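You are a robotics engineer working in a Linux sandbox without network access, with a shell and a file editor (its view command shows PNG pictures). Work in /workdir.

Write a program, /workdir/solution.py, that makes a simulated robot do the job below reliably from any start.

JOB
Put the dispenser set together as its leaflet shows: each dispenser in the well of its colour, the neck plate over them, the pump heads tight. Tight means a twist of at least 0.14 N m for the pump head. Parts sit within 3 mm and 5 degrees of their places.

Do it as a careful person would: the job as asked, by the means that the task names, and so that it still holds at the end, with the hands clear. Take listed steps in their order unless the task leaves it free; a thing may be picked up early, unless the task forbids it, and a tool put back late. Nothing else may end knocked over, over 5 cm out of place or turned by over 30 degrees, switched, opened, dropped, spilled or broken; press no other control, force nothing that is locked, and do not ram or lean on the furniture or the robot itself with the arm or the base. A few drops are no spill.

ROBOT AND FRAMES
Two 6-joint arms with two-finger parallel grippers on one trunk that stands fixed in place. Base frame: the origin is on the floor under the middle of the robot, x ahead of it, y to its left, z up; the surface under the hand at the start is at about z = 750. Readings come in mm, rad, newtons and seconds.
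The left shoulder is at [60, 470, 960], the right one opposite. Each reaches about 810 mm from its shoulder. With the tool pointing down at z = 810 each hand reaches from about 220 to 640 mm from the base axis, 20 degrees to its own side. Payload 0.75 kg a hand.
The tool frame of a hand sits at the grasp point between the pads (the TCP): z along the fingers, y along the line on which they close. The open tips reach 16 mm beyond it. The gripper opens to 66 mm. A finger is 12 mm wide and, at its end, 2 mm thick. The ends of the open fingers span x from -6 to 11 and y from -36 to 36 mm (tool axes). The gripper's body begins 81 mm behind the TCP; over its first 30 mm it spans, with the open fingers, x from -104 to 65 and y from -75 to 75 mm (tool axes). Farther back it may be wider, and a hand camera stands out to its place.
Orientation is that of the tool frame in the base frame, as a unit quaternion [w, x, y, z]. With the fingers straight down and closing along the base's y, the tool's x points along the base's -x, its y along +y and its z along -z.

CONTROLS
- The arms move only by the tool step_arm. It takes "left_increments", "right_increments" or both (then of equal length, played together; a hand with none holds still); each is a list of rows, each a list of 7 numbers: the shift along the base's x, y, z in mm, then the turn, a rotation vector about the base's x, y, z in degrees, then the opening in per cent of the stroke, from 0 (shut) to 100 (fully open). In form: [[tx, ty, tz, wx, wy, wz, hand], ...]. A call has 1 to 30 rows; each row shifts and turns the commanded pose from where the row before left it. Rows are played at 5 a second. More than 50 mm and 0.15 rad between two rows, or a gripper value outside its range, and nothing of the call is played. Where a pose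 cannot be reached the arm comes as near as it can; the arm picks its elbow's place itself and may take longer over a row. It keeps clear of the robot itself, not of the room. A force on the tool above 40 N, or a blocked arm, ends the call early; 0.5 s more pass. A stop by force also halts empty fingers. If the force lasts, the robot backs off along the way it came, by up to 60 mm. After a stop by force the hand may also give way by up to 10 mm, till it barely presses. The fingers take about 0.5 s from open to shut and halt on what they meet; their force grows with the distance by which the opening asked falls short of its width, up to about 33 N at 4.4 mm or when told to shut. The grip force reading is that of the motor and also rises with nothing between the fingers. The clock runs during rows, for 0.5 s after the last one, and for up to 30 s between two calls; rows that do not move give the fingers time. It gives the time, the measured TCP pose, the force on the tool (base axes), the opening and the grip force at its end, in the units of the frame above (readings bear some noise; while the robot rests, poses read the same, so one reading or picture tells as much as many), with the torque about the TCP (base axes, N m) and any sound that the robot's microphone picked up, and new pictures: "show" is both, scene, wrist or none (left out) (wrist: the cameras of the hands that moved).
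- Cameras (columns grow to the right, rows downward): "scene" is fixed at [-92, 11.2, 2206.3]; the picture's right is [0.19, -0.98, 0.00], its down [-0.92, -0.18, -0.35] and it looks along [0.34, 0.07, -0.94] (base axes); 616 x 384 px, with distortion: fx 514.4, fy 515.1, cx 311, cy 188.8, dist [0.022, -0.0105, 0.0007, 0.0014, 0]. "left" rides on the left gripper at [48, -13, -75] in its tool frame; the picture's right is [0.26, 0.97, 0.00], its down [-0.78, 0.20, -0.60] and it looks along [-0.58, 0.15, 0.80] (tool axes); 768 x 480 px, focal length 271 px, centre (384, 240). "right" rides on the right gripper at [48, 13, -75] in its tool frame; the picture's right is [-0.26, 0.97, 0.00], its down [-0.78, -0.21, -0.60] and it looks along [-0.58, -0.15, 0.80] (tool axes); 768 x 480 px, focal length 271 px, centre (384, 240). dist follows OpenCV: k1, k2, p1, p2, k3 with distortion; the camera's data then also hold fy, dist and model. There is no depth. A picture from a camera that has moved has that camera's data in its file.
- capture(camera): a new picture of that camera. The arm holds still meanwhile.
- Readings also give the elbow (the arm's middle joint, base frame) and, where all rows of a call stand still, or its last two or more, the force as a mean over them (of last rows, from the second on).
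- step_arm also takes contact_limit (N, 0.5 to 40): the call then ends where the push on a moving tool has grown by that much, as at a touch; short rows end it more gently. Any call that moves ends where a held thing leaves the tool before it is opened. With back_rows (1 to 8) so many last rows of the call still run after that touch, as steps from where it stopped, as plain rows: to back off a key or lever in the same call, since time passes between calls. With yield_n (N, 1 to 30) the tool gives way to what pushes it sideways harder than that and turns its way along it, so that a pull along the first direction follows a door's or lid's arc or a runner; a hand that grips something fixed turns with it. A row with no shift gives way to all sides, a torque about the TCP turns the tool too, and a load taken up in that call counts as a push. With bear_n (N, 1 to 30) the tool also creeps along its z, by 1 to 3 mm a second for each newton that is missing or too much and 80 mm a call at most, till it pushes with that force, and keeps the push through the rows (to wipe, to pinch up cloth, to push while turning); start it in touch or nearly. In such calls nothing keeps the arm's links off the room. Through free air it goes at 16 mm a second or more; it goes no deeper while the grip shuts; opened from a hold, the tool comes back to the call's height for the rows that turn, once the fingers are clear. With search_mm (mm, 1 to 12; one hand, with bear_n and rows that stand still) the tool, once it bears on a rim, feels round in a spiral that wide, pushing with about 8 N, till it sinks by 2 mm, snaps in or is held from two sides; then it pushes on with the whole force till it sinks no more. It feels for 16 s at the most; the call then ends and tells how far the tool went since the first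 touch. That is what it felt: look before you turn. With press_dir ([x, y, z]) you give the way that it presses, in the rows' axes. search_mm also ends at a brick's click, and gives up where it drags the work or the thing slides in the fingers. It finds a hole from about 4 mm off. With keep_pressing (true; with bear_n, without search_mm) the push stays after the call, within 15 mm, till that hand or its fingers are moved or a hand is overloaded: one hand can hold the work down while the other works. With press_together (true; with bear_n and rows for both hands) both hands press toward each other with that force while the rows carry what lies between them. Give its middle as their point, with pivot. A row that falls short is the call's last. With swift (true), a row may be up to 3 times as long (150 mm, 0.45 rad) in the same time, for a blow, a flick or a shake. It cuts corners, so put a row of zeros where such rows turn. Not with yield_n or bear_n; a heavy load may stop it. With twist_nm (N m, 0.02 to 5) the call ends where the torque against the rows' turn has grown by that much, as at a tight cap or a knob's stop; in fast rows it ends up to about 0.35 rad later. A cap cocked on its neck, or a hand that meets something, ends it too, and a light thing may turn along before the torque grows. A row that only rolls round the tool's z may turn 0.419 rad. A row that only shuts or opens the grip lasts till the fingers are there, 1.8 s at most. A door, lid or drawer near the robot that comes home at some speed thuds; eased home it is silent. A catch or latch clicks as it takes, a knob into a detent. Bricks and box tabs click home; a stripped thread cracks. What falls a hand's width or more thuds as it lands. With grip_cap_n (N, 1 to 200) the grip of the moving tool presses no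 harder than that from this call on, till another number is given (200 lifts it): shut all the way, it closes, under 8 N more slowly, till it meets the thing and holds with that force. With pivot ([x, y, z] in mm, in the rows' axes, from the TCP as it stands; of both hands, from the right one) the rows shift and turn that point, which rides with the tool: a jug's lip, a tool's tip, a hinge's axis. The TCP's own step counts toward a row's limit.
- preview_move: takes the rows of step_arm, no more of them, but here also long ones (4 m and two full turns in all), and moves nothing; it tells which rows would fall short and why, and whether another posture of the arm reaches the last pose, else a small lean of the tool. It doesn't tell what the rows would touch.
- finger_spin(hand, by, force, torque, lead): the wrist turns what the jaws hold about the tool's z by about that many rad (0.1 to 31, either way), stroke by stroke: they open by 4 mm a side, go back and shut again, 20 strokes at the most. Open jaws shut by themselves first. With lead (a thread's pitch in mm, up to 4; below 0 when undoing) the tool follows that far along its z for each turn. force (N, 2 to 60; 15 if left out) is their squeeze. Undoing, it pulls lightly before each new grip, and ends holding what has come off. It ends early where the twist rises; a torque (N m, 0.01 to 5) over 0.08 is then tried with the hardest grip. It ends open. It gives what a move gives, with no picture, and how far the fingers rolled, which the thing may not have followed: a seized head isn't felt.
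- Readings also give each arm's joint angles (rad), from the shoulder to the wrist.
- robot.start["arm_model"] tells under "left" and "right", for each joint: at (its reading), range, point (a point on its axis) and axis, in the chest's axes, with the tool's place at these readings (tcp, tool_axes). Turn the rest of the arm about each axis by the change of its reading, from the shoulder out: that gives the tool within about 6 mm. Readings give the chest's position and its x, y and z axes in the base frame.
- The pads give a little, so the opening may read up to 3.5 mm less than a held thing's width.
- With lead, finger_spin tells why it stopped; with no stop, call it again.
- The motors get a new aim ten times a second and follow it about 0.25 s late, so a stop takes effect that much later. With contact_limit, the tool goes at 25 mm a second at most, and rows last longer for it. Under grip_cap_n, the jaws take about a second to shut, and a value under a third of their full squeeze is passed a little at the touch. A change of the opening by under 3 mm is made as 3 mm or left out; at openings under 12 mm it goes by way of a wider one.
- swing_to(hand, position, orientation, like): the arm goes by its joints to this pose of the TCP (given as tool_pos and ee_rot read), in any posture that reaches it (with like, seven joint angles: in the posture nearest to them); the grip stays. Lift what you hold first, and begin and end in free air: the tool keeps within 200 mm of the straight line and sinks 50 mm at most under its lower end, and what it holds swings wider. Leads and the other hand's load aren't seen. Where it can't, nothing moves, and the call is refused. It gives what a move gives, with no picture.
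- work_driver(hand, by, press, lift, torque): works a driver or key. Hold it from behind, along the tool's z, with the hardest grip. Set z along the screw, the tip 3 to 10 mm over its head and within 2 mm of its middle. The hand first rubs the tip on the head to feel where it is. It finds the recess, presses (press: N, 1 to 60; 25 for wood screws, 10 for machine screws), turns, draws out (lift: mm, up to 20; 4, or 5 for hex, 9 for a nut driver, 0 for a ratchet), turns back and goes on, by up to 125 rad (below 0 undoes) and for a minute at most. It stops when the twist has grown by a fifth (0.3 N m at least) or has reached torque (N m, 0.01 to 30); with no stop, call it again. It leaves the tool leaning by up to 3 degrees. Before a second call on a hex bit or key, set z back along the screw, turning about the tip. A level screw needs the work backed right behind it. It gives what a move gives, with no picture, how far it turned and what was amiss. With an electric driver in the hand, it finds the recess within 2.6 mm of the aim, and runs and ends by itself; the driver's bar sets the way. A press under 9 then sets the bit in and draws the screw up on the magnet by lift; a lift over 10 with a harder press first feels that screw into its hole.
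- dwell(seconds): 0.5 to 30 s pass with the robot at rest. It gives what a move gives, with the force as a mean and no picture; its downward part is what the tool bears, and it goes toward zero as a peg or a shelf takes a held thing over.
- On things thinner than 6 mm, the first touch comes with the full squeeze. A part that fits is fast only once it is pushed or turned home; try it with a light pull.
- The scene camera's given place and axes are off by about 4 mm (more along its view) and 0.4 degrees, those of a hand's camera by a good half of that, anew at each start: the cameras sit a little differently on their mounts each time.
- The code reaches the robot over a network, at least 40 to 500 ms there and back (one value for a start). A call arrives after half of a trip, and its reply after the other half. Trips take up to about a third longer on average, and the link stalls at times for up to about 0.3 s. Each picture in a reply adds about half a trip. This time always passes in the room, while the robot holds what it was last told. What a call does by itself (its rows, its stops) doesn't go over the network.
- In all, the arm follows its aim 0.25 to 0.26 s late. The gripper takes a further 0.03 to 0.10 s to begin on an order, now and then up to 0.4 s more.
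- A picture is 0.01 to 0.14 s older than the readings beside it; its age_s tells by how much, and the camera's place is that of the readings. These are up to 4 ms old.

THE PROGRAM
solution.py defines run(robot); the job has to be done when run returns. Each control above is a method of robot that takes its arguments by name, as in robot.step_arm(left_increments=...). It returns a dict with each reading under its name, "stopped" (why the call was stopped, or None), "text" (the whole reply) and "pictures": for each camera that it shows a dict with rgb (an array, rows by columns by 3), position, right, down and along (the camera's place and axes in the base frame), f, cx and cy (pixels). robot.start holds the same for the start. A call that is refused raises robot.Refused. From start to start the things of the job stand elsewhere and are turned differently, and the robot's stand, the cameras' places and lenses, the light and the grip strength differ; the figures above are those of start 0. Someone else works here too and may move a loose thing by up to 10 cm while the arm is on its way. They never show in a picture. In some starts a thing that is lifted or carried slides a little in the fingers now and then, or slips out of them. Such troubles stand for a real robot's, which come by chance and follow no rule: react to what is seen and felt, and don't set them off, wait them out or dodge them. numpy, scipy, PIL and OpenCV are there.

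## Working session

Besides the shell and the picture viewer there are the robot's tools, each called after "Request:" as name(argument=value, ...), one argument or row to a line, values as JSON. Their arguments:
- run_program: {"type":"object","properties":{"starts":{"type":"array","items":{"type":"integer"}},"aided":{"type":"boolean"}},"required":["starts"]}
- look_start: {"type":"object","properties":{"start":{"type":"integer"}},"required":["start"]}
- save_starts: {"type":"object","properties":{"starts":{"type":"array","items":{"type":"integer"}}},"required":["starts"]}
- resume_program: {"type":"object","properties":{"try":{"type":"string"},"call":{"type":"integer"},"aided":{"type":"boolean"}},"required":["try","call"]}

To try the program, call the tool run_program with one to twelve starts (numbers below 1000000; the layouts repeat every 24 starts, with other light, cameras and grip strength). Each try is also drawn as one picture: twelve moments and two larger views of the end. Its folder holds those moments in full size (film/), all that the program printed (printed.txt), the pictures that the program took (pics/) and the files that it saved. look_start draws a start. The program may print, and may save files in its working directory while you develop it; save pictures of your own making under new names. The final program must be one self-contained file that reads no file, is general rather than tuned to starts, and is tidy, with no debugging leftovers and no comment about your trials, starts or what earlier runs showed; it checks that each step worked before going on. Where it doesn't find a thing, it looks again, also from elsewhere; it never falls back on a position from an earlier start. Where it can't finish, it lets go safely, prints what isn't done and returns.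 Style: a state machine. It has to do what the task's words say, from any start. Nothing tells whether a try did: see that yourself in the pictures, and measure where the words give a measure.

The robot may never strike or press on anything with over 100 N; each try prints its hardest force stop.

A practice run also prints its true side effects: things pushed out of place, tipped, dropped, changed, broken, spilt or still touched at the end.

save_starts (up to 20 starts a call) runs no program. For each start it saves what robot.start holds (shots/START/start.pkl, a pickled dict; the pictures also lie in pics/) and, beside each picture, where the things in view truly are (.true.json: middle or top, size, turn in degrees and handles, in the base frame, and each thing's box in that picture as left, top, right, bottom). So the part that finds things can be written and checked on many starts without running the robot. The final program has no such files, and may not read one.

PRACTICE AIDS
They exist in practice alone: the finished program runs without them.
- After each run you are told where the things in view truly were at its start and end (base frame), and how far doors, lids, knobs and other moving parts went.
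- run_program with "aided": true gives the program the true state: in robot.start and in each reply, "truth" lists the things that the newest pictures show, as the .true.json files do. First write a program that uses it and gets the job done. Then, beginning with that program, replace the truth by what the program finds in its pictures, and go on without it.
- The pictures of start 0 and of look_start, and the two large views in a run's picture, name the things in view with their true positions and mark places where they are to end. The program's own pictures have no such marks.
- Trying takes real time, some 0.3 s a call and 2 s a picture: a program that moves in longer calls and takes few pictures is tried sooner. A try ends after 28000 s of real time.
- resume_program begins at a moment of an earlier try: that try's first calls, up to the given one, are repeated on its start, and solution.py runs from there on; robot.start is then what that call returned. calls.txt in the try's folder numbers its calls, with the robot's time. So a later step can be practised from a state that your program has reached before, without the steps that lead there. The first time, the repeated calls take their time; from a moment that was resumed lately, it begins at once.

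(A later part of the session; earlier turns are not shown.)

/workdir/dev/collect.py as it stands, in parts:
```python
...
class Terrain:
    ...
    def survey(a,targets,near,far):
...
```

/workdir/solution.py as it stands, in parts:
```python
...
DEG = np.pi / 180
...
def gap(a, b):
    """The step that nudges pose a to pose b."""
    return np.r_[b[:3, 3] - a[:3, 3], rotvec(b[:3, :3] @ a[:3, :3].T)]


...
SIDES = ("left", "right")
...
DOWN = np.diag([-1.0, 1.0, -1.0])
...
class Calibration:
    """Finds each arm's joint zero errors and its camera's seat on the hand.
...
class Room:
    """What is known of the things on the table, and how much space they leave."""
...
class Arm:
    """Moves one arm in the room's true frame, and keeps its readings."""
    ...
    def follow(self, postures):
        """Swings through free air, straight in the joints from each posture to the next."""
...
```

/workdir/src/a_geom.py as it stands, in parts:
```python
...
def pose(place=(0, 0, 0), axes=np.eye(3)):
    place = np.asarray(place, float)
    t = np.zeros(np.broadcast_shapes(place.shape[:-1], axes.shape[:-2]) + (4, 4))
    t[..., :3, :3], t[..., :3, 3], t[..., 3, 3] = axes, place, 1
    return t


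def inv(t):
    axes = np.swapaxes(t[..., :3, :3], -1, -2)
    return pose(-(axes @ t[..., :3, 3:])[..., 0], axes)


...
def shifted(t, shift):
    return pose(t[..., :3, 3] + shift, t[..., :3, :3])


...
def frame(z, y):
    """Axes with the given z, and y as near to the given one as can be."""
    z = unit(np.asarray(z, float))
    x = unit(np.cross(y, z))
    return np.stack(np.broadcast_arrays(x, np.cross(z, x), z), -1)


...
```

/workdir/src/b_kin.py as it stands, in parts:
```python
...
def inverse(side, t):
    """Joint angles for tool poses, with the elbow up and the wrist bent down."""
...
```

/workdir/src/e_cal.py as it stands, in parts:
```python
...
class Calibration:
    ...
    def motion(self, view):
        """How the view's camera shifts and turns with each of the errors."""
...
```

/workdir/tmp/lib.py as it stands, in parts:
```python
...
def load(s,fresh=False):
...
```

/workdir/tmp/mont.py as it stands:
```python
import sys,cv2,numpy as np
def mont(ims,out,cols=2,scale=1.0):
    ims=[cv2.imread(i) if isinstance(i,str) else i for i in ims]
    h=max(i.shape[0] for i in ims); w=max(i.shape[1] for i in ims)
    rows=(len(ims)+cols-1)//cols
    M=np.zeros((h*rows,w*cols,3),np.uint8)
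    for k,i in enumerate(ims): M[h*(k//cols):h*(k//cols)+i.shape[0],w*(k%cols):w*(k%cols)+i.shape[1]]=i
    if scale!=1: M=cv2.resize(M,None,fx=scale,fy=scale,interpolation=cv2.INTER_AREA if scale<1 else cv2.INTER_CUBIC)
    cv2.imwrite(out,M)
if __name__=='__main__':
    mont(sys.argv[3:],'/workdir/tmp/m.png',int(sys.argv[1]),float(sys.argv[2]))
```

Request:
run_program(
  starts=[24,25,26,27,28,29,30,31,32,33,34,35],
  aided=true,
)

```text
start 24: the program ran to its end; ended at 270 s after 108 calls; force stops 0; side effects: none; picture: runs/018_start24/film.png
truly, at the start (base frame, mm): dispenser caddy middle [483.0, -56.0, 779.0], turned -90.0 degrees; shampoo dispenser middle [536.0, 84.0, 814.0], turned -171.0 degrees; shower gel dispenser middle [398.0, 153.0, 814.0], turned 25.0 degrees; body lotion dispenser middle [514.0, 177.0, 814.0], turned -18.0 degrees; neck plate middle [396.0, 3.0, 762.0], turned -74.0 degrees; pump head middle [398.0, -330.0, 760.0], turned -110.0 degrees; pump head middle [363.0, -84.0, 770.0], turned 159.0 degrees; pump head middle [524.0, -306.0, 769.0], turned 160.0 degrees; work board middle [438.0, -56.0, 785.0], turned -90.0 degrees; blue towel middle [437.0, -462.0, 771.0], its own corners [[443.0, -417.0, 753.0], [511.0, -529.0, 753.0], [442.0, -580.0, 758.0], [334.0, -377.0, 754.0]], 29% lying open
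truly, at the end (base frame, mm): dispenser caddy middle [483.0, -56.0, 779.0], turned -90.0 degrees; shampoo dispenser middle [536.0, 84.0, 814.0], turned -171.0 degrees; shower gel dispenser middle [398.0, 153.0, 814.0], turned 25.0 degrees; body lotion dispenser middle [514.0, 177.0, 814.0], turned -18.0 degrees; neck plate middle [396.0, 3.0, 762.0], turned -74.0 degrees; pump head middle [398.0, -330.0, 760.0], turned -110.0 degrees; pump head middle [363.0, -84.0, 770.0], turned 159.0 degrees; pump head middle [524.0, -306.0, 769.0], turned 160.0 degrees; work board middle [438.0, -56.0, 785.0], turned -90.0 degrees; yellow t-shirt middle [423.0, 524.0, 784.0], its own corners (two of the hem, then the upper outer ends) [[327.0, 492.0, 753.0], [419.0, 489.0, 751.0], [492.0, 452.0, 754.0], [389.0, 619.0, 751.0]], the middle of its top edge [518.0, 564.0, 761.0], 23% lying open; blue towel middle [437.0, -462.0, 771.0], its own corners [[443.0, -417.0, 753.0], [511.0, -529.0, 753.0], [442.0, -580.0, 758.0], [334.0, -377.0, 754.0]], 29% lying open; white box middle [712.0, -200.0, 825.0], turned -93.0 degrees; dispenser set leaflet middle [642.0, 448.0, 883.0], turned -89.0 degrees
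0.5387782045999048 1372
0.19517018660982824 4786 269.6

start 25: the program ran to its end; ended at 233 s after 106 calls; force stops 0; side effects: none; picture: runs/018_start25/film.png
truly, at the start (base frame, mm): dispenser caddy middle [499.0, 27.0, 779.0], turned -105.0 degrees; shampoo dispenser middle [458.0, 405.0, 806.0], turned 174.0 degrees; shower gel dispenser middle [449.0, 200.0, 814.0], turned -176.0 degrees; body lotion dispenser middle [357.0, 340.0, 814.0], turned 35.0 degrees; neck plate middle [327.0, 77.0, 761.0], turned -81.0 degrees; pump head middle [378.0, -172.0, 764.0], turned -109.0 degrees; pump head middle [529.0, 154.0, 774.0], turned 154.0 degrees; pump head middle [501.0, -137.0, 774.0], turned 65.0 degrees; work board middle [452.0, 100.0, 785.0], turned -90.0 degrees; blue towel middle [437.0, -312.0, 771.0], its own corners [[443.0, -267.0, 753.0], [511.0, -379.0, 753.0], [442.0, -430.0, 758.0], [334.0, -227.0, 754.0]], 29% lying open; white box middle [712.0, -50.0, 825.0], turned -93.0 degrees; dispenser set leaflet middle [635.0, 585.0, 883.0], turned -90.0 degrees
truly, at the end (base frame, mm): dispenser caddy middle [499.0, 27.0, 779.0], turned -105.0 degrees; shampoo dispenser middle [458.0, 405.0, 806.0], turned 174.0 degrees; shower gel dispenser middle [449.0, 200.0, 814.0], turned -176.0 degrees; body lotion dispenser middle [357.0, 340.0, 814.0], turned 35.0 degrees; neck plate middle [327.0, 77.0, 761.0], turned -81.0 degrees; pump head middle [378.0, -172.0, 764.0], turned -109.0 degrees; pump head middle [529.0, 154.0, 774.0], turned 154.0 degrees; work board middle [452.0, 100.0, 785.0], turned -90.0 degrees; blue towel middle [437.0, -312.0, 771.0], its own corners [[443.0, -267.0, 753.0], [511.0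, -379.0, 753.0], [442.0, -430.0, 758.0], [334.0, -227.0, 754.0]], 29% lying open; white box middle [712.0, -50.0, 825.0], turned -93.0 degrees
0.6550133403647442 1100
off [ 2.3130e+01 -1.9198e+02 -2.2372e+02  1.2900e+00  6.0000e-02 -1.4000e+00] time_s: 169.8
left_tool_pos: [255.2, 349.4, 1167.8]
left_ee_rot: [0.422, 0.528, 0.69, 0.256]
left_contact_force: [0.0, 0.9, 2.4]
left_ft_torque: [0.0, 0.04, 0.09]
left_opening: 66.0
left_gripper_force
off [  91.38  -63.38 -166.02    1.31    0.81   -1.61] time_s: 171.8
left_tool_pos: [259.0, 354.0, 1167.5]
left_ee_rot: [0.416, 0.529, 0.691, 0.265]
left_contact_force: [-1.5, 1.0, -2.4]
left_ft_torque: [0.03, -0.03, 0.12]
left_opening: 66.0
left_gripper_
off [ 119.46  -39.01 -196.85   -1.39   -0.29    2.54] time_s: 175.8
left_tool_pos: [261.1, 354.4, 1168.8]
left_ee_rot: [0.415, 0.495, 0.705, 0.292]
left_contact_force: [1.0, 2.8, 0.3]
left_ft_torque: [-0.04, 0.07, -0.14]
left_opening: 66.0
left_gripper_f
off [ 1.5390e+02 -9.0620e+01 -2.2145e+02  1.0300e+00  6.5000e-01 -1.6000e-01] time_s: 179.6
left_tool_pos: [257.1, 348.3, 1165.6]
left_ee_rot: [0.413, 0.55, 0.673, 0.272]
left_contact_force: [1.0, -2.7, -0.4]
left_ft_torque: [-0.01, 0.02, -0.11]
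left_opening: 66.0
left_gripper_
off [ 221.27 -115.82 -209.39    0.8     0.32   -0.66] time_s: 181.3
left_tool_pos: [256.8, 348.7, 1165.7]
left_ee_rot: [0.415, 0.55, 0.673, 0.27]
left_contact_force: [-0.4, -2.9, -0.4]
left_ft_torque: [0.0, 0.01, 0.09]
left_opening: 66.0
left_gripper_for
off [ 147.74 -142.9  -211.64   -1.68    0.28    1.58] time_s: 186.5
left_tool_pos: [235.1, 343.9, 1163.5]
left_ee_rot: [0.373, 0.194, 0.892, 0.167]
left_contact_force: [-0.5, -1.0, -5.5]
left_ft_torque: [0.08, -0.1, 0.02]
left_opening: 66.0
left_gripper_
off [ 1.7012e+02 -1.6931e+02 -1.7151e+02 -7.5000e-01 -1.6000e-01  1.7700e+00] time_s: 190.7
left_tool_pos: [241.4, 346.1, 1166.5]
left_ee_rot: [0.362, 0.199, 0.89, 0.191]
left_contact_force: [-0.7, 1.6, -0.4]
left_ft_torque: [0.03, -0.01, 0.07]
left_opening: 66.0
left_gripper_f
0.5936566911505817 5198 232.9

start 26: the program ran to its end; ended at 289 s after 107 calls; force stops 0; side effects: none; picture: runs/018_start26/film.png
truly, at the start (base frame, mm): dispenser caddy middle [395.0, 105.0, 779.0], turned -103.0 degrees; shampoo dispenser middle [404.0, 243.0, 814.0], turned 35.0 degrees; shower gel dispenser middle [269.0, 244.0, 814.0], turned -91.0 degrees; body lotion dispenser middle [280.0, 357.0, 772.0], turned -20.0 degrees; neck plate middle [264.0, 85.0, 762.0], turned 75.0 degrees; pump head middle [276.0, -127.0, 771.0], turned -92.0 degrees; pump head middle [427.0, -52.0, 770.0], turned -3.0 degrees; pump head middle [347.0, -71.0, 770.0], turned -36.0 degrees; work board middle [347.0, 47.0, 785.0], turned -91.0 degrees; dispenser set leaflet middle [526.0, 559.0, 883.0], turned -90.0 degrees; blue towel middle [337.0, -362.0, 771.0], its own corners [[343.0, -317.0, 753.0], [411.0, -429.0, 753.0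], [342.0, -480.0, 758.0], [234.0, -277.0, 754.0]], 29% lying open; white box middle [612.0, -100.0, 825.0], turned -93.0 degrees; yellow t-shirt middle [323.0, 624.0, 784.0], its own corners (two of the hem, then the upper outer ends) [[227.0, 592.0, 753.0], [319.0, 589.0, 751.0], [392.0, 552.0, 754.0], [289.0, 719.0, 751.0]], the middle of its top edge [418.0, 664.0, 761.0], 23% lying open
truly, at the end (base frame, mm): dispenser caddy middle [395.0, 105.0, 779.0], turned -103.0 degrees; shampoo dispenser middle [404.0, 243.0, 814.0], turned 35.0 degrees; shower gel dispenser middle [269.0, 244.0, 814.0], turned -91.0 degrees; body lotion dispenser middle [280.0, 357.0, 772.0], turned -20.0 degrees; neck plate middle [264.0, 85.0, 762.0], turned 75.0 degrees; pump head middle [276.0, -127.0, 771.0], turned -92.0 degrees; pump head middle [427.0, -52.0, 770.0], turned -3.0 degrees; pump head middle [347.0, -71.0, 770.0], turned -36.0 degrees; work board middle [347.0, 47.0, 785.0], turned -91.0 degrees; blue towel middle [337.0, -362.0, 771.0], its own corners [[343.0, -317.0, 753.0], [411.0, -429.0, 753.0], [342.0, -480.0, 758.0], [234.0, -277.0, 754.0]], 29% lying open; white box middle [612.0, -100.0, 825.0], turned -93.0 degrees; yellow t-shirt middle [323.0, 624.0, 784.0], its own corners (two of the hem, then the upper outer ends) [[227.0, 592.0, 753.0], [319.0, 589.0, 751.0], [392.0, 552.0, 754.0], [289.0, 719.0, 751.0]], the middle of its top edge [418.0, 664.0, 761.0], 23% lying open; dispenser set leaflet middle [526.0, 559.0, 883.0], turned -90.0 degrees
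0.7608936382241643 1408
0.29482644747015535 3636 288.5

start 27: the program ran to its end; ended at 244 s after 101 calls; force stops 0; side effects: none; picture: runs/018_start27/film.png
truly, at the start (base frame, mm): dispenser caddy middle [534.0, 69.0, 779.0], turned -91.0 degrees; shampoo dispenser middle [587.0, 257.0, 814.0], turned -17.0 degrees; shower gel dispenser middle [444.0, 183.0, 814.0], turned -155.0 degrees; body lotion dispenser middle [505.0, 310.0, 814.0], turned -105.0 degrees; neck plate middle [454.0, 47.0, 762.0], turned 94.0 degrees; pump head middle [513.0, -103.0, 775.0], turned -146.0 degrees; pump head middle [368.0, -6.0, 770.0], turned 60.0 degrees; pump head middle [566.0, -71.0, 774.0], turned 64.0 degrees; work board middle [489.0, 70.0, 785.0], turned -91.0 degrees; blue towel middle [487.0, -312.0, 771.0], its own corners [[493.0, -267.0, 753.0], [561.0, -379.0, 753.0], [492.0, -430.0, 758.0], [384.0, -227.0, 754.0]], 29% lying open
truly, at the end (base frame, mm): dispenser caddy middle [534.0, 69.0, 779.0], turned -91.0 degrees; shampoo dispenser middle [587.0, 257.0, 814.0], turned -17.0 degrees; shower gel dispenser middle [444.0, 183.0, 814.0], turned -155.0 degrees; body lotion dispenser middle [505.0, 310.0, 814.0], turned -105.0 degrees; neck plate middle [454.0, 47.0, 762.0], turned 94.0 degrees; pump head middle [513.0, -103.0, 775.0], turned -146.0 degrees; pump head middle [368.0, -6.0, 770.0], turned 60.0 degrees; pump head middle [566.0, -71.0, 774.0], turned 64.0 degrees; work board middle [489.0, 70.0, 785.0], turned -91.0 degrees; blue towel middle [487.0, -312.0, 771.0], its own corners [[493.0, -267.0, 753.0], [561.0, -379.0, 753.0], [492.0, -430.0, 758.0], [384.0, -227.0, 754.0]], 29% lying open;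 white box middle [762.0, -50.0, 825.0], turned -93.0 degrees
.0218e+02 -2.2117e+02  1.8500e+00  5.3000e-01 -2.1400e+00] time_s: 163.5
left_tool_pos: [290.4, 452.5, 1159.6]
left_ee_rot: [0.35, 0.173, 0.868, 0.306]
left_contact_force: [0.2, 0.1, 3.0]
left_ft_torque: [-0.05, 0.02, -0.03]
left_opening: 65.9
left_gripper_fo
off [  81.68 -261.33 -191.51    0.56    1.04   -1.42] time_s: 166.3
left_tool_pos: [309.0, 459.4, 1167.6]
left_ee_rot: [0.311, 0.059, 0.891, 0.325]
left_contact_force: [-1.8, 0.4, 0.3]
left_ft_torque: [0.49, -0.26, 0.17]
left_opening: 65.9
left_gripper_f
  return _methods._mean(a, axis=axis, dtype=dtype,
  ret = ret.dtype.type(ret / rcount)
solution.py:447: RuntimeWarning: invalid value encountered in cast
  grey = np.clip(110 * (grey / np.median(grey[seen])) ** 0.7, 0, 255).astype(np.uint8)
off [ 8.4270e+01 -2.3497e+02 -2.9269e+02 -4.9000e-01 -5.0000e-02 -1.0000e-01] time_s: 173.1
left_tool_pos: [288.9, 493.5, 1262.7]
left_ee_rot: [0.357, -0.417, 0.8, 0.243]
left_contact_force: [-0.7, -0.2, 2.8]
left_ft_torque: [0.61, -0.15, 0.11]
left_opening: 65.9
left_gripper_f
off [ 8.0570e+01 -2.1356e+02 -3.3503e+02 -2.6000e-01  5.7000e-01 -2.5000e-01] time_s: 178.8
left_tool_pos: [427.6, 447.9, 1280.6]
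left_ee_rot: [0.355, -0.058, 0.889, 0.281]
left_contact_force: [1.3, -0.1, 4.8]
left_ft_torque: [0.13, -0.13, -0.08]
left_opening: 65.9
left_gripper
off [  81.5  -259.05 -293.86   -1.01   -0.67    0.77] time_s: 182.5
left_tool_pos: [441.4, 423.1, 1286.8]
left_ee_rot: [0.342, -0.368, 0.81, 0.302]
left_contact_force: [-2.0, 3.1, -8.8]
left_ft_torque: [0.09, -0.05, -0.11]
left_opening: 65.9
left_gripper
off [ 4.4620e+01 -3.0440e+02 -3.1185e+02  2.2000e-01  5.9000e-01  2.0000e-02] time_s: 190.6
left_tool_pos: [418.1, 345.8, 1285.6]
left_ee_rot: [0.398, 0.499, 0.698, 0.323]
left_contact_force: [-0.1, 1.2, -4.4]
left_ft_torque: [-0.02, -0.02, 0.04]
left_opening: 65.9
left_gripper
off [-3.5570e+01 -1.3474e+02 -3.3244e+02 -1.7000e-01  7.2000e-01 -1.0000e-02] time_s: 192.8
left_tool_pos: [418.4, 345.5, 1286.3]
left_ee_rot: [0.399, 0.502, 0.696, 0.322]
left_contact_force: [-0.7, 0.2, -5.5]
left_ft_torque: [0.02, 0.08, 0.06]
left_opening: 65.9
left_gripper_f
0.35862238042046624 3001 244.0

start 28: the program did not end by itself; ended at 186 s after 94 calls; force stops 0; side effects: none; picture: runs/018_start28/film.png
truly, at the start (base frame, mm): dispenser caddy middle [374.0, 52.0, 779.0], turned -90.0 degrees; shampoo dispenser middle [303.0, 363.0, 772.0], turned -116.0 degrees; shower gel dispenser middle [399.0, 210.0, 814.0], turned 0.0 degrees; body lotion dispenser middle [366.0, 290.0, 814.0], turned 45.0 degrees; neck plate middle [237.0, 0.0, 762.0], turned 98.0 degrees; pump head middle [270.0, -62.0, 781.0], turned -121.0 degrees; pump head middle [319.0, -182.0, 775.0], turned 30.0 degrees; pump head middle [338.0, -76.0, 770.0], turned 91.0 degrees; work board middle [329.0, 52.0, 785.0], turned -90.0 degrees; blue towel middle [337.0, -362.0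, 771.0], its own corners [[343.0, -317.0, 753.0], [411.0, -429.0, 753.0], [342.0, -480.0, 758.0], [234.0, -277.0, 754.0]], 29% lying open; white box middle [612.0, -100.0, 825.0], turned -93.0 degrees; thick USB cable middle [720.0, 116.0, 759.0]; dispenser set leaflet middle [535.0, 535.0, 883.0], turned -90.0 degrees
truly, at the end (base frame, mm): dispenser caddy middle [374.0, 52.0, 779.0], turned -90.0 degrees; shampoo dispenser middle [303.0, 363.0, 772.0], turned -116.0 degrees; shower gel dispenser middle [399.0, 210.0, 814.0], turned 0.0 degrees; body lotion dispenser middle [366.0, 290.0, 814.0], turned 45.0 degrees; neck plate middle [237.0, 0.0, 762.0], turned 98.0 degrees; pump head middle [270.0, -62.0, 781.0], turned -121.0 degrees; pump head middle [319.0, -182.0, 775.0], turned 30.0 degrees; pump head middle [338.0, -76.0, 770.0], turned 91.0 degrees; work board middle [329.0, 52.0, 785.0], turned -90.0 degrees; blue towel middle [337.0, -362.0, 771.0], its own corners [[343.0, -317.0, 753.0], [411.0, -429.0, 753.0], [342.0, -480.0, 758.0], [234.0, -277.0, 754.0]], 29% lying open; white box middle [612.0, -100.0, 825.0], turned -93.0 degrees; dispenser set leaflet middle [535.0, 535.0, 883.0], turned -90.0 degrees; yellow t-shirt middle [323.0, 624.0, 784.0], its own corners (two of the hem, then the upper outer ends) [[227.0, 592.0, 753.0], [319.0, 589.0, 751.0], [392.0, 552.0, 754.0], [289.0, 719.0, 751.0]], the middle of its top edge [418.0, 664.0, 761.0], 23% lying open
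0.8734714193908207 961
off [-1.0794e+02 -4.0550e+02 -1.7236e+02 -8.0000e-01 -4.1000e-01 -1.3000e-01] time_s: 138.0
left_tool_pos: [244.9, 479.5, 1149.5]
left_ee_rot: [0.226, -0.227, 0.903, 0.284]
left_contact_force: [-0.1, -0.7, 2.0]
left_ft_torque: [-0.09, 0.02, -0.04]
left_opening: 66.0
left_grippe
off [ -66.28 -344.04 -190.54    0.97    1.27   -1.98] time_s: 144.8
left_tool_pos: [255.3, 494.4, 1142.7]
left_ee_rot: [0.178, 0.334, 0.842, 0.384]
left_contact_force: [0.9, -2.4, -1.3]
left_ft_torque: [0.11, -0.05, 0.12]
left_opening: 66.0
left_gripper_
off [-5.2000e+01 -2.3863e+02 -1.9797e+02  9.0000e-02  4.0000e-01 -3.2000e-01] time_s: 150.0
left_tool_pos: [276.5, 476.4, 1155.5]
left_ee_rot: [0.19, 0.274, 0.867, 0.371]
left_contact_force: [-0.4, 1.8, 1.0]
left_ft_torque: [-0.06, 0.0, -0.07]
left_opening: 66.0
left_gripper_fo
off [  58.73 -253.1  -198.6    -0.88   -0.61    1.19] time_s: 153.3
left_tool_pos: [280.7, 470.1, 1154.5]
left_ee_rot: [0.189, 0.257, 0.873, 0.368]
left_contact_force: [-1.2, 0.7, 1.7]
left_ft_torque: [0.12, -0.04, 0.01]
left_opening: 66.0
left_gripper_f
off [ 106.12 -282.91 -174.47    0.52    0.77   -1.75] time_s: 157.7
left_tool_pos: [279.7, 464.5, 1156.7]
left_ee_rot: [0.188, 0.295, 0.86, 0.371]
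left_contact_force: [-1.0, 0.3, 0.9]
left_ft_torque: [-0.13, 0.05, -0.03]
left_opening: 66.0
left_gripper_f
off [ 1.9200e+01 -3.1544e+02 -2.3632e+02 -8.1000e-01  1.7000e-01 -5.0000e-01] time_s: 161.9
left_tool_pos: [281.4, 453.8, 1187.2]
left_ee_rot: [0.203, 0.198, 0.89, 0.358]
left_contact_force: [1.1, 0.4, 3.3]
left_ft_torque: [0.01, -0.03, -0.03]
left_opening: 66.0
left_gripper_fo
off [ 1.9000e-01 -3.8056e+02 -2.3566e+02 -7.0000e-02  6.2000e-01 -1.6000e-01] time_s: 164.1
left_tool_pos: [285.9, 445.2, 1185.1]
left_ee_rot: [0.191, 0.207, 0.879, 0.386]
left_contact_force: [-0.4, 1.8, -0.8]
left_ft_torque: [-0.12, 0.05, -0.08]
left_opening: 66.0
left_gripper

start 29: the program ran to its end; ended at 234 s after 100 calls; force stops 0; side effects: none; picture: runs/018_start29/film.png
truly, at the start (base frame, mm): dispenser caddy middle [387.0, -34.0, 779.0], turned -103.0 degrees; shampoo dispenser middle [307.0, 115.0, 814.0], turned 89.0 degrees; shower gel dispenser middle [435.0, 108.0, 814.0], turned -132.0 degrees; body lotion dispenser middle [413.0, 207.0, 814.0], turned 162.0 degrees; neck plate middle [242.0, 18.0, 762.0], turned -90.0 degrees; pump head middle [285.0, -96.0, 770.0], turned -3.0 degrees; pump head middle [283.0, 14.0, 769.0], turned -5.0 degrees; pump head middle [436.0, -260.0, 767.0], turned 40.0 degrees; work board middle [352.0, 0.0, 785.0], turned -90.0 degrees; white box middle [612.0, -150.0, 825.0], turned -93.0 degrees; blue towel middle [337.0, -412.0, 771.0], its own corners [[343.0, -367.0, 753.0], [411.0, -479.0, 753.0], [342.0, -530.0, 758.0], [234.0, -327.0, 754.0]], 29% lying open
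truly, at the end (base frame, mm): dispenser caddy middle [387.0, -34.0, 779.0], turned -103.0 degrees; shampoo dispenser middle [307.0, 115.0, 814.0], turned 89.0 degrees; shower gel dispenser middle [435.0, 108.0, 814.0], turned -132.0 degrees; body lotion dispenser middle [413.0, 207.0, 814.0], turned 162.0 degrees; neck plate middle [242.0, 18.0, 762.0], turned -90.0 degrees; pump head middle [285.0, -96.0, 770.0], turned -3.0 degrees; pump head middle [283.0, 14.0, 769.0], turned -5.0 degrees; pump head middle [436.0, -260.0, 767.0], turned 40.0 degrees; work board middle [352.0, 0.0, 785.0], turned -90.0 degrees; blue towel middle [337.0, -412.0, 771.0], its own corners [[343.0, -367.0, 753.0], [411.0, -479.0, 753.0], [342.0, -530.0, 758.0], [234.0, -327.0, 754.0]], 29% lying open; yellow t-shirt middle [323.0, 574.0, 784.0], its own corners (two of the hem, then the upper outer ends) [[227.0, 542.0, 753.0], [319.0, 539.0, 751.0], [392.0, 502.0, 754.0], [289.0, 669.0, 751.0]], the middle of its top edge [418.0, 614.0, 761.0], 23% lying open; white box middle [612.0, -150.0, 825.0], turned -93.0 degrees; dispenser set leaflet middle [535.0, 485.0, 883.0], turned -90.0 degrees
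0.8668091745454201 926
0.27192026258205204 3344 233.8

start 30: the program ran to its end; ended at 284 s after 105 calls; force stops 0; side effects: none; picture: runs/018_start30/film.png
truly, at the start (base frame, mm): dispenser caddy middle [447.0, 50.0, 779.0], turned -90.0 degrees; shampoo dispenser middle [587.0, 147.0, 772.0], turned -43.0 degrees; shower gel dispenser middle [329.0, 205.0, 814.0], turned 71.0 degrees; body lotion dispenser middle [500.0, 277.0, 814.0], turned 84.0 degrees; neck plate middle [350.0, 39.0, 762.0], turned -90.0 degrees; pump head middle [273.0, -129.0, 770.0], turned 141.0 degrees; pump head middle [365.0, 88.0, 770.0], turned 89.0 degrees; pump head middle [439.0, -91.0, 770.0], turned 65.0 degrees; work board middle [402.0, 50.0, 785.0], turned -90.0 degrees; blue towel middle [387.0, -362.0, 771.0], its own corners [[393.0, -317.0, 753.0], [461.0, -429.0, 753.0], [392.0, -480.0, 758.0], [284.0, -277.0, 754.0]], 29% lying open; dispenser set leaflet middle [584.0, 539.0, 883.0], turned -88.0 degrees; white box middle [662.0, -100.0, 825.0], turned -93.0 degrees; yellow t-shirt middle [373.0, 624.0, 784.0], its own corners (two of the hem, then the upper outer ends) [[277.0, 592.0, 753.0], [369.0, 589.0, 751.0], [442.0, 552.0, 754.0], [339.0, 719.0, 751.0]], the middle of its top edge [468.0, 664.0, 761.0], 23% lying open
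truly, at the end (base frame, mm): dispenser caddy middle [447.0, 50.0, 779.0], turned -90.0 degrees; shampoo dispenser middle [587.0, 147.0, 772.0], turned -43.0 degrees; shower gel dispenser middle [329.0, 205.0, 814.0], turned 71.0 degrees; body lotion dispenser middle [500.0, 277.0, 814.0], turned 84.0 degrees; neck plate middle [350.0, 39.0, 762.0], turned -90.0 degrees; pump head middle [273.0, -129.0, 770.0], turned 141.0 degrees; pump head middle [365.0, 88.0, 770.0], turned 89.0 degrees; pump head middle [439.0, -91.0, 770.0], turned 65.0 degrees; work board middle [402.0, 50.0, 785.0], turned -90.0 degrees; white box middle [662.0, -100.0, 825.0], turned -93.0 degrees; blue towel middle [387.0, -362.0, 771.0], its own corners [[393.0, -317.0, 753.0], [461.0, -429.0, 753.0], [392.0, -480.0, 758.0], [284.0, -277.0, 754.0]], 29% lying open; yellow t-shirt middle [373.0, 624.0, 784.0], its own corners (two of the hem, then the upper outer ends) [[277.0, 592.0, 753.0], [369.0, 589.0, 751.0], [442.0, 552.0, 754.0], [339.0, 719.0, 751.0]], the middle of its top edge [468.0, 664.0, 761.0], 23% lying open; dispenser set leaflet middle [584.0, 539.0, 883.0], turned -88.0 degrees
0.7819347455865708 925
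0.22800506143405502 3398 283.9

start 31: the program crashed; ended at 189 s after 73 calls; force stops 1, the hardest at 49 N; side effects: none; picture: runs/018_start31/film.png
truly, at the start (base frame, mm): dispenser caddy middle [522.0, 115.0, 779.0], turned -74.0 degrees; shampoo dispenser middle [333.0, 142.0, 814.0], turned -136.0 degrees; shower gel dispenser middle [391.0, 368.0, 772.0], turned -54.0 degrees; body lotion dispenser middle [428.0, 176.0, 814.0], turned -82.0 degrees; neck plate middle [419.0, 48.0, 762.0], turned 89.0 degrees; pump head middle [473.0, -53.0, 770.0], turned 177.0 degrees; pump head middle [330.0, -155.0, 767.0], turned -90.0 degrees; pump head middle [457.0, -225.0, 761.0], turned -113.0 degrees; work board middle [452.0, 50.0, 785.0], turned -90.0 degrees; blue towel middle [437.0, -362.0, 771.0], its own corners [[443.0, -317.0, 753.0], [511.0, -429.0, 753.0], [442.0, -480.0, 758.0], [334.0, -277.0, 754.0]], 29% lying open; dispenser set leaflet middle [635.0, 535.0, 883.0], turned -90.0 degrees; white box middle [712.0, -100.0, 825.0], turned -93.0 degrees; yellow t-shirt middle [423.0, 624.0, 784.0], its own corners (two of the hem, then the upper outer ends) [[327.0, 592.0, 753.0], [419.0, 589.0, 751.0], [492.0, 552.0, 754.0], [389.0, 719.0, 751.0]], the middle of its top edge [518.0, 664.0, 761.0], 23% lying open
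truly, at the end (base frame, mm): dispenser caddy middle [522.0, 115.0, 779.0], turned -74.0 degrees; shampoo dispenser middle [333.0, 142.0, 814.0], turned -136.0 degrees; shower gel dispenser middle [391.0, 368.0, 772.0], turned -54.0 degrees; body lotion dispenser middle [428.0, 176.0, 814.0], turned -82.0 degrees; neck plate middle [419.0, 48.0, 762.0], turned 89.0 degrees; pump head middle [473.0, -53.0, 770.0], turned 177.0 degrees; pump head middle [330.0, -155.0, 767.0], turned -90.0 degrees; pump head middle [457.0, -225.0, 761.0], turned -113.0 degrees; blue towel middle [437.0, -362.0, 771.0], its own corners [[443.0, -317.0, 753.0], [511.0, -429.0, 753.0], [442.0, -480.0, 758.0], [334.0, -277.0, 754.0]], 29% lying open
0.5279536515259653 1678
  return _methods._mean(a, axis=axis, dtype=dtype,
  ret = ret.dtype.type(ret / rcount)
solution.py:447: RuntimeWarning: invalid value encountered in cast
  grey = np.clip(110 * (grey / np.median(grey[seen])) ** 0.7, 0, 255).astype(np.uint8)
off [ 1.8294e+02 -4.9223e+02 -1.6925e+02 -2.6000e-01 -8.8000e-01 -4.5000e-01] time_s: 183.6
left_tool_pos: [157.0, 560.1, 1169.4]
left_ee_rot: [0.013, 0.773, -0.514, -0.371]
left_contact_force: [-2.7, 0.6, -1.8]
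left_ft_torque: [-0.07, -0.12, -0.1]
left_opening: 66.0
left_gripp
Traceback (most recent call last):
  File "solution.py", line 796, in run
    g=SIGN[a.side]; survey(a,b+np.array([(-70,40*g),(-70,200*g),(-30,290*g),(60,270*g),(130,150*g),(60,30*g),(0,160*g)]),220,340)
                    ~~~~~~^^^^^^^^^^^^^^^^^^^^^^^^^^^^^^^^^^^^^^^^^^^^^^^^^^^^^^^^^^^^^^^^^^^^^^^^^^^^^^^^^^^^^^^^^^^^^^^^^^^^^^^
  File "solution.py", line 779, in survey
    if P: a.follow(P); done.append(q[k]); r=robot.capture(camera=a.side); keep(a,r['pictures'][a.side],r); break
          ~~~~~~~~^^^
  File "solution.py", line 705, in follow
    raise Setback("the arm was stopped on its way")
<run_path>.Setback: the arm was stopped on its way

start 32: the program ran to its end; ended at 250 s after 101 calls; force stops 0; side effects: none; picture: runs/018_start32/film.png
truly, at the start (base frame, mm): dispenser caddy middle [430.0, -44.0, 779.0], turned -91.0 degrees; shampoo dispenser middle [437.0, 89.0, 814.0], turned 93.0 degrees; shower gel dispenser middle [567.0, 59.0, 772.0], turned -44.0 degrees; body lotion dispenser middle [359.0, 151.0, 814.0], turned 148.0 degrees; neck plate middle [306.0, 1.0, 762.0], turned 100.0 degrees; pump head middle [330.0, -266.0, 814.0], turned 169.0 degrees; pump head middle [381.0, -201.0, 774.0], turned 61.0 degrees; pump head middle [369.0, -66.0, 770.0], turned -3.0 degrees; work board middle [385.0, -43.0, 785.0], turned -91.0 degrees
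truly, at the end (base frame, mm): dispenser caddy middle [430.0, -44.0, 779.0], turned -91.0 degrees; shampoo dispenser middle [437.0, 89.0, 814.0], turned 93.0 degrees; shower gel dispenser middle [567.0, 59.0, 772.0], turned -44.0 degrees; body lotion dispenser middle [359.0, 151.0, 814.0], turned 148.0 degrees; neck plate middle [306.0, 1.0, 762.0], turned 100.0 degrees; pump head middle [330.0, -266.0, 814.0], turned 169.0 degrees; pump head middle [381.0, -201.0, 774.0], turned 61.0 degrees; pump head middle [369.0, -66.0, 770.0], turned -3.0 degrees; work board middle [385.0, -43.0, 785.0], turned -91.0 degrees; yellow t-shirt middle [373.0, 524.0, 784.0], its own corners (two of the hem, then the upper outer ends) [[277.0, 492.0, 753.0], [369.0, 489.0, 751.0], [442.0, 452.0, 754.0], [339.0, 619.0, 751.0]], the middle of its top edge [468.0, 564.0, 761.0], 23% lying open; blue towel middle [387.0, -462.0, 771.0], its own corners [[393.0, -417.0, 753.0], [461.0, -529.0, 753.0], [392.0, -580.0, 758.0], [284.0, -377.0, 754.0]], 29% lying open; white box middle [662.0, -200.0, 825.0], turned -93.0 degrees; dispenser set leaflet middle [586.0, 456.0, 883.0], turned -92.0 degrees
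0.6758465734840821 1116
0.20053597349955535 4602 248.9

start 33: the program ran to its end; ended at 215 s after 99 calls; force stops 0; side effects: none; picture: runs/018_start33/film.png
truly, at the start (base frame, mm): dispenser caddy middle [418.0, 69.0, 779.0], turned 79.0 degrees; shampoo dispenser middle [507.0, 285.0, 814.0], turned -7.0 degrees; shower gel dispenser middle [361.0, 359.0, 772.0], turned 74.0 degrees; body lotion dispenser middle [358.0, 237.0, 814.0], turned -27.0 degrees; neck plate middle [332.0, -65.0, 762.0], turned 0.0 degrees; pump head middle [321.0, -88.0, 784.0], turned -110.0 degrees; pump head middle [401.0, -124.0, 771.0], turned -109.0 degrees; pump head middle [349.0, -229.0, 762.0], turned -115.0 degrees; work board middle [402.0, 50.0, 785.0], turned -90.0 degrees; blue towel middle [387.0, -362.0, 771.0], its own corners [[393.0, -317.0, 753.0], [461.0, -429.0, 753.0], [392.0, -480.0, 758.0], [284.0, -277.0, 754.0]], 29% lying open; white box middle [662.0, -100.0, 825.0], turned -93.0 degrees
truly, at the end (base frame, mm): dispenser caddy middle [418.0, 69.0, 779.0], turned 79.0 degrees; shampoo dispenser middle [507.0, 285.0, 814.0], turned -7.0 degrees; shower gel dispenser middle [361.0, 359.0, 772.0], turned 74.0 degrees; body lotion dispenser middle [358.0, 237.0, 814.0], turned -27.0 degrees; neck plate middle [332.0, -65.0, 762.0], turned 0.0 degrees; pump head middle [321.0, -88.0, 784.0], turned -110.0 degrees; pump head middle [401.0, -124.0, 771.0], turned -109.0 degrees; pump head middle [349.0, -229.0, 762.0], turned -115.0 degrees; work board middle [402.0, 50.0, 785.0], turned -90.0 degrees; white box middle [662.0, -100.0, 825.0], turned -93.0 degrees; blue towel middle [387.0, -362.0, 771.0], its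 own corners [[393.0, -317.0, 753.0], [461.0, -429.0, 753.0], [392.0, -480.0, 758.0], [284.0, -277.0, 754.0]], 29% lying open
0.8865542995425506 1072
off [ -38.84 -231.74 -263.73    1.07    0.58   -1.19] time_s: 149.9
left_tool_pos: [271.8, 408.3, 1227.0]
left_ee_rot: [0.474, 0.515, 0.635, 0.328]
left_contact_force: [-0.4, -0.2, -1.7]
left_ft_torque: [0.02, -0.03, 0.1]
left_opening: 66.1
left_gripper_
off [ -21.95 -291.06 -270.43    2.04    1.02   -1.42] time_s: 152.5
left_tool_pos: [271.3, 406.8, 1227.4]
left_ee_rot: [0.466, 0.535, 0.617, 0.341]
left_contact_force: [-1.9, -0.7, 0.3]
left_ft_torque: [0.02, -0.05, 0.16]
left_opening: 66.1
left_gripper_
off [ -23.08 -288.38 -270.65    1.65    1.77   -1.15] time_s: 156.3
left_tool_pos: [316.1, 521.7, 1246.7]
left_ee_rot: [0.525, 0.181, 0.695, 0.457]
left_contact_force: [-0.5, 0.7, 1.7]
left_ft_torque: [0.04, 0.05, -0.06]
left_opening: 66.1
left_gripper_f
  return _methods._mean(a, axis=axis, dtype=dtype,
  ret = ret.dtype.type(ret / rcount)
solution.py:447: RuntimeWarning: invalid value encountered in cast
  grey = np.clip(110 * (grey / np.median(grey[seen])) ** 0.7, 0, 255).astype(np.uint8)
off [  52.89 -278.93 -270.43    0.46    1.64   -0.71] time_s: 160.4
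left_tool_pos: [345.3, 517.1, 1263.5]
left_ee_rot: [0.546, 0.056, 0.705, 0.449]
left_contact_force: [-0.5, 1.5, 2.6]
left_ft_torque: [-0.04, 0.1, -0.12]
left_opening: 66.1
left_gripper_f
off [ 6.3300e+01 -3.0211e+02 -2.7102e+02 -1.7500e+00 -4.0000e-02  4.8000e-01] time_s: 166.5
left_tool_pos: [350.0, 509.3, 1262.5]
left_ee_rot: [0.528, -0.057, 0.722, 0.444]
left_contact_force: [-1.7, 1.4, -0.3]
left_ft_torque: [0.12, -0.07, 0.01]
left_opening: 66.1
left_gripper
off [ 4.0970e+01 -4.5609e+02 -2.9427e+02 -8.9000e-01  8.0000e-01 -1.2000e-01] time_s: 168.5
left_tool_pos: [351.7, 504.7, 1261.8]
left_ee_rot: [0.527, -0.046, 0.723, 0.445]
left_contact_force: [0.0, -0.9, 1.5]
left_ft_torque: [-0.06, 0.04, 0.05]
left_opening: 66.1
left_gripper_
off [-5.3660e+01 -3.4581e+02 -3.1418e+02 -5.0000e-02  1.1500e+00 -6.2000e-01] time_s: 171.1
left_tool_pos: [323.2, 540.1, 1270.1]
left_ee_rot: [0.594, 0.091, 0.706, 0.375]
left_contact_force: [2.9, -1.3, -0.4]
left_ft_torque: [0.05, -0.1, 0.09]
left_opening: 66.1
left_gripper_f
0.35984690335758185 2630 214.2

start 34: the program ran to its end; ended at 231 s after 103 calls; force stops 0; side effects: none; picture: runs/018_start34/film.png
truly, at the start (base frame, mm): dispenser caddy middle [407.0, 159.0, 779.0], turned 34.0 degrees; shampoo dispenser middle [588.0, 289.0, 772.0], turned -88.0 degrees; shower gel dispenser middle [296.0, 349.0, 814.0], turned 78.0 degrees; body lotion dispenser middle [405.0, 317.0, 814.0], turned 82.0 degrees; neck plate middle [407.0, -43.0, 762.0], turned -14.0 degrees; pump head middle [274.0, -51.0, 769.0], turned -142.0 degrees; pump head middle [320.0, 12.0, 770.0], turned -161.0 degrees; pump head middle [432.0, -172.0, 765.0], turned -97.0 degrees; work board middle [402.0, 100.0, 785.0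], turned -90.0 degrees; dispenser set leaflet middle [575.0, 594.0, 883.0], turned -90.0 degrees; yellow t-shirt middle [373.0, 674.0, 784.0], its own corners (two of the hem, then the upper outer ends) [[277.0, 642.0, 753.0], [369.0, 639.0, 751.0], [442.0, 602.0, 754.0], [339.0, 769.0, 751.0]], the middle of its top edge [468.0, 714.0, 761.0], 23% lying open; blue towel middle [387.0, -312.0, 771.0], its own corners [[393.0, -267.0, 753.0], [461.0, -379.0, 753.0], [392.0, -430.0, 758.0], [284.0, -227.0, 754.0]], 29% lying open
truly, at the end (base frame, mm): dispenser caddy middle [407.0, 159.0, 779.0], turned 34.0 degrees; shampoo dispenser middle [588.0, 289.0, 772.0], turned -88.0 degrees; shower gel dispenser middle [296.0, 349.0, 814.0], turned 78.0 degrees; body lotion dispenser middle [405.0, 317.0, 814.0], turned 82.0 degrees; neck plate middle [407.0, -43.0, 762.0], turned -14.0 degrees; pump head middle [274.0, -51.0, 769.0], turned -142.0 degrees; pump head middle [320.0, 12.0, 770.0], turned -161.0 degrees; pump head middle [432.0, -172.0, 765.0], turned -97.0 degrees; work board middle [402.0, 100.0, 785.0], turned -90.0 degrees; blue towel middle [387.0, -312.0, 771.0], its own corners [[393.0, -267.0, 753.0], [461.0, -379.0, 753.0], [392.0, -430.0, 758.0], [284.0, -227.0, 754.0]], 29% lying open; white box middle [662.0, -50.0, 825.0], turned -93.0 degrees
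0.9305533399949539 1125
off [  46.02 -368.51 -213.1    -0.78   -0.43    1.16] time_s: 167.9
left_tool_pos: [287.5, 507.0, 1164.9]
left_ee_rot: [0.254, -0.168, 0.894, 0.328]
left_contact_force: [-1.8, 0.9, -0.8]
left_ft_torque: [-0.01, 0.0, -0.02]
left_opening: 66.0
left_gripper
off [ -68.38 -241.38 -204.02   -0.66   -0.4     0.52] time_s: 171.5
left_tool_pos: [281.2, 501.9, 1163.8]
left_ee_rot: [0.26, -0.152, 0.898, 0.322]
left_contact_force: [1.1, 0.4, 4.0]
left_ft_torque: [-0.1, 0.02, -0.11]
left_opening: 66.0
left_gripper_fo
off [  43.7  -237.86 -219.21   -0.3     1.04   -0.35] time_s: 175.8
left_tool_pos: [332.0, 513.5, 1198.6]
left_ee_rot: [0.229, 0.083, 0.884, 0.399]
left_contact_force: [0.3, 0.8, -0.1]
left_ft_torque: [0.08, -0.03, 0.0]
left_opening: 66.0
left_gripper_fo
off [  16.17 -231.57 -259.51    0.68    1.03   -0.6 ] time_s: 182.3
left_tool_pos: [351.5, 494.0, 1214.9]
left_ee_rot: [0.357, 0.246, 0.782, 0.449]
left_contact_force: [0.6, 0.5, 2.6]
left_ft_torque: [-0.06, 0.11, -0.09]
left_opening: 66.0
left_gripper_f
  return _methods._mean(a, axis=axis, dtype=dtype,
  ret = ret.dtype.type(ret / rcount)
solution.py:447: RuntimeWarning: invalid value encountered in cast
  grey = np.clip(110 * (grey / np.median(grey[seen])) ** 0.7, 0, 255).astype(np.uint8)
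off [ 4.2650e+01 -2.6539e+02 -4.2624e+02 -6.6000e-01  1.0000e-01  8.0000e-02] time_s: 188.6
left_tool_pos: [371.3, 536.4, 1407.9]
left_ee_rot: [0.423, -0.436, 0.79, 0.078]
left_contact_force: [1.0, -0.3, -1.0]
left_ft_torque: [-0.04, 0.13, 0.03]
left_opening: 66.0
left_gripper_
off [-7.6500e+00 -4.6144e+02 -4.3704e+02 -2.9000e-01  2.4000e-01  3.3000e-01] time_s: 190.2
left_tool_pos: [374.1, 531.0, 1405.2]
left_ee_rot: [0.419, -0.433, 0.794, 0.081]
left_contact_force: [1.3, 0.5, -0.5]
left_ft_torque: [-0.07, 0.16, -0.03]
left_opening: 66.0
left_gripper
off [  13.62 -391.85 -435.49    0.46    1.14   -0.57] time_s: 192.4
left_tool_pos: [371.9, 540.8, 1404.0]
left_ee_rot: [0.405, -0.36, 0.835, 0.097]
left_contact_force: [-0.5, -1.0, -0.2]
left_ft_torque: [0.1, -0.14, 0.0]
left_opening: 66.0
left_gripper_f
0.7186670985227214 3947 230.5

start 35: the program ran to its end; ended at 282 s after 105 calls; force stops 0; side effects: none; picture: runs/018_start35/film.png
truly, at the start (base frame, mm): dispenser caddy middle [397.0, 0.0, 779.0], turned -90.0 degrees; shampoo dispenser middle [537.0, 54.0, 772.0], turned -6.0 degrees; shower gel dispenser middle [456.0, 214.0, 814.0], turned 43.0 degrees; body lotion dispenser middle [341.0, 215.0, 814.0], turned 28.0 degrees; neck plate middle [249.0, -7.0, 762.0], turned 89.0 degrees; pump head middle [286.0, -272.0, 763.0], turned -109.0 degrees; pump head middle [290.0, 60.0, 770.0], turned 86.0 degrees; pump head middle [341.0, -144.0, 770.0], turned 118.0 degrees; work board middle [352.0, 0.0, 785.0], turned -90.0 degrees; white box middle [612.0, -150.0, 825.0], turned -93.0 degrees; blue towel middle [337.0, -412.0, 771.0], its own corners [[343.0, -367.0, 753.0], [411.0, -479.0, 753.0], [342.0, -530.0, 758.0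], [234.0, -327.0, 754.0]], 29% lying open
truly, at the end (base frame, mm): dispenser caddy middle [397.0, 0.0, 779.0], turned -90.0 degrees; shampoo dispenser middle [537.0, 54.0, 772.0], turned -6.0 degrees; shower gel dispenser middle [456.0, 214.0, 814.0], turned 43.0 degrees; body lotion dispenser middle [341.0, 215.0, 814.0], turned 28.0 degrees; neck plate middle [249.0, -7.0, 762.0], turned 89.0 degrees; pump head middle [286.0, -272.0, 763.0], turned -109.0 degrees; pump head middle [290.0, 60.0, 770.0], turned 86.0 degrees; pump head middle [341.0, -144.0, 770.0], turned 118.0 degrees; work board middle [352.0, 0.0, 785.0], turned -90.0 degrees; yellow t-shirt middle [323.0, 574.0, 784.0], its own corners (two of the hem, then the upper outer ends) [[227.0, 542.0, 753.0], [319.0, 539.0, 751.0], [392.0, 502.0, 754.0], [289.0, 669.0, 751.0]], the middle of its top edge [418.0, 614.0, 761.0], 23% lying open; blue towel middle [337.0, -412.0, 771.0], its own corners [[343.0, -367.0, 753.0], [411.0, -479.0, 753.0], [342.0, -530.0, 758.0], [234.0, -327.0, 754.0]], 29% lying open; dispenser set leaflet middle [525.0, 511.0, 883.0], turned -90.0 degrees; white box middle [612.0, -150.0, 825.0], turned -93.0 degrees
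0.7141448440059773 975
0.2645277969921643 3162 281.6
```

```bash
cd /workdir; for s in 25 27 28 31 33 34; do echo $s $(grep -h slack runs/018_start$s/printed.txt | awk '{printf "%.2f ",$NF}'); done; for s in 26 30; do echo $s $(grep -h slack runs/018_start$s/printed.txt | awk '{printf "%.2f ",$NF}'); done; tail -2 runs/018_start28/calls.txt | cut -c1-200
cat > tmp/x.py <<'E'
exec(open('tmp/lib.py').read())
for s in (25,31):
    cal,views,T=load(s)
    for v in views[cal.st[3]-1:cal.st[4]+4]: print(inverse(v.side,v.read),v.read[:3,3])
E
python3 tmp/x.py
```

```text
25
27
28
31
33
34
26
30
93 185.2 s step_arm
94 185.4 s capture
[-0.81 -0.18  1.79  0.51  0.98 -0.67] [ 401.2  229.6 1104.5]
[-0.13 -0.7   2.2   0.26  0.85 -0.02] [ 355.5  470.4 1113.3]
[-0.27 -0.61  2.15  0.38  0.87 -0.2 ] [ 373.9  442.8 1113.1]
[-0.14 -0.53  2.1   0.28  0.8  -0.05] [ 401.6  463.1 1112.7]
[-0.69 -0.71  2.05  0.82  1.75 -0.83] [ 257.5  494.1 1157.5]
[-1.42 -0.67  1.98  1.01  2.05 -0.8 ] [ 222.   408.5 1194.9]
[-1.19 -0.7   1.99  1.01  1.87 -0.64] [ 251.3  427.9 1196. ]
[-1.33 -0.85  2.2   0.96  1.4   0.01] [ 255.2  349.4 1167.8]Traceback (most recent call last):
  File "/workdir/tmp/x.py", line 3, in <module>
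    cal,views,T=load(s)
                ~~~~^^^
  File "<string>", line 7, in load
IndexError: list index out of range
```

```bash
cd /workdir && sed -n 64,76p runs/018_start25/calls.txt | tr '\n' ';'; cat > tmp/x.py <<'E'
exec(open('tmp/lib.py').read())
cal,views,T=load(25); b=np.array([452,100]); print(cal.st)
t=np.r_[b,0]+(-20,440,780); eye=np.array([290,480,1130]); right=-X
G=pose(eye,frame(t-eye,np.cross(t-eye,right))@frame([0,-.55,1],Y).T)@inv(views[0].mount)
print(G[:3,3],inverse('left',shifted(G,-22*X+28*Y)))
d=pickle.load(open('shots/1/start.pkl','rb')); print([j['range'] for j in d['arm_model']['left']['joints']] if 'joints' in d['arm_model']['left'] else d['arm_model']['left'])
print([i for i,l in enumerate(open('runs/018_start25/calls.txt')) if 'capture' in l][cal.st[4]-3:][:3])
E
python3 tmp/x.py; head -2 runs/018_start25/calls.txt
```

```text
64 152.9 s capture;65 155.8 s step_arm;66 157.5 s step_arm;67 157.6 s capture;68 161.6 s step_arm;69 164.9 s step_arm;70 165.0 s capture;71 168.4 s step_arm;72 169.8 s step_arm;73 169.9 s capture;74 171.8 s step_arm;75 171.9 s capture;76 174.9 s step_arm;[14, 17, 20, 23, 26]
[ 320.81  530.99 1062.03] [ 0.47 -0.58  2.14 -0.16  1.24 -0.75]
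{'at': [0.6929, 0.06074, 0.0, 1.51268, -0.00035, 1.58424, 0.68958], 'range': [[-3.05433, 3.05433], [-1.81514, 1.22173], [0.0, 0.0], [0.03491, 3.10669], [-3.05433, 3.05433], [-1.8326, 2.19911], [-3.05433, 3.05433]], 'point': [[60.0, 470.0, -48.0], [60.0, 470.0, 0.0], [60.0, 470.0, 0.0], [119.7, 420.4, 295.8], [273.6, 292.7, 295.3], [350.5, 228.8, 295.1], [349.3, 229.9, 190.4]], 'axis': [[0.0, 0.0, -1.0], [0.6388, 0.7694, 0.0], [0.0, 0.0, 0.0], [0.6388, 0.7694, 0.0], [-0.7694, 0.6388, 0.0025], [0.6388, 0.7694, 0.0004], [0.0121, -0.0105, 0.9999]], 'slides': [False, False, False, False, False, False, False], 'tcp': [348.2, 230.9, 95.4], 'tool_axes': [[-0.9999, 0.0024, 0.0113], [0.0025, 0.9999, 0.0105], [-0.0113, 0.0105, -0.9999]]}
[59, 63, 66]
1 5.0 s step_arm
2 10.6 s step_arm
```

```bash
cd /workdir && cat src/*.py - > solution.py <<'E'
def run(robot):
    np.set_printoptions(precision=2,suppress=True)
    cal=Calibration(); room=Room(); arms=[Arm(robot,s,cal,room) for s in SIDES]; arms[0].other,arms[1].other=arms[::-1]
    a=arms[0]; F=open('log.txt','w')
    def pv(a,T):
        g=gap(a.aim,T); r=robot.preview_move(**{a.side+'_increments':[[*map(float,g[:3]),*map(float,g[3:]/DEG),100]]}); print(a.side,T[:3,3],r['text'][:330].replace('\n',' '),file=F)
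    for p in [(300,400,1060),(300,470,1060),(300,520,1060),(300,560,1060),(400,500,900),(400,560,900),(500,520,900),(200,500,900)]: pv(a,pose(p,DOWN))
    for p in [(300,-470,1060),(300,-560,1060),(400,-560,900)]: pv(arms[1],pose(p,DOWN))
    a.follow([np.array([0.47,-0.58,2.14,-0.16,1.24,-0.75])]); print({k:v for k,v in a.reply.items() if 'right' not in k and k!='text'},a.reply['text'][-500:],file=F)
E
```

```text
(no output)
```

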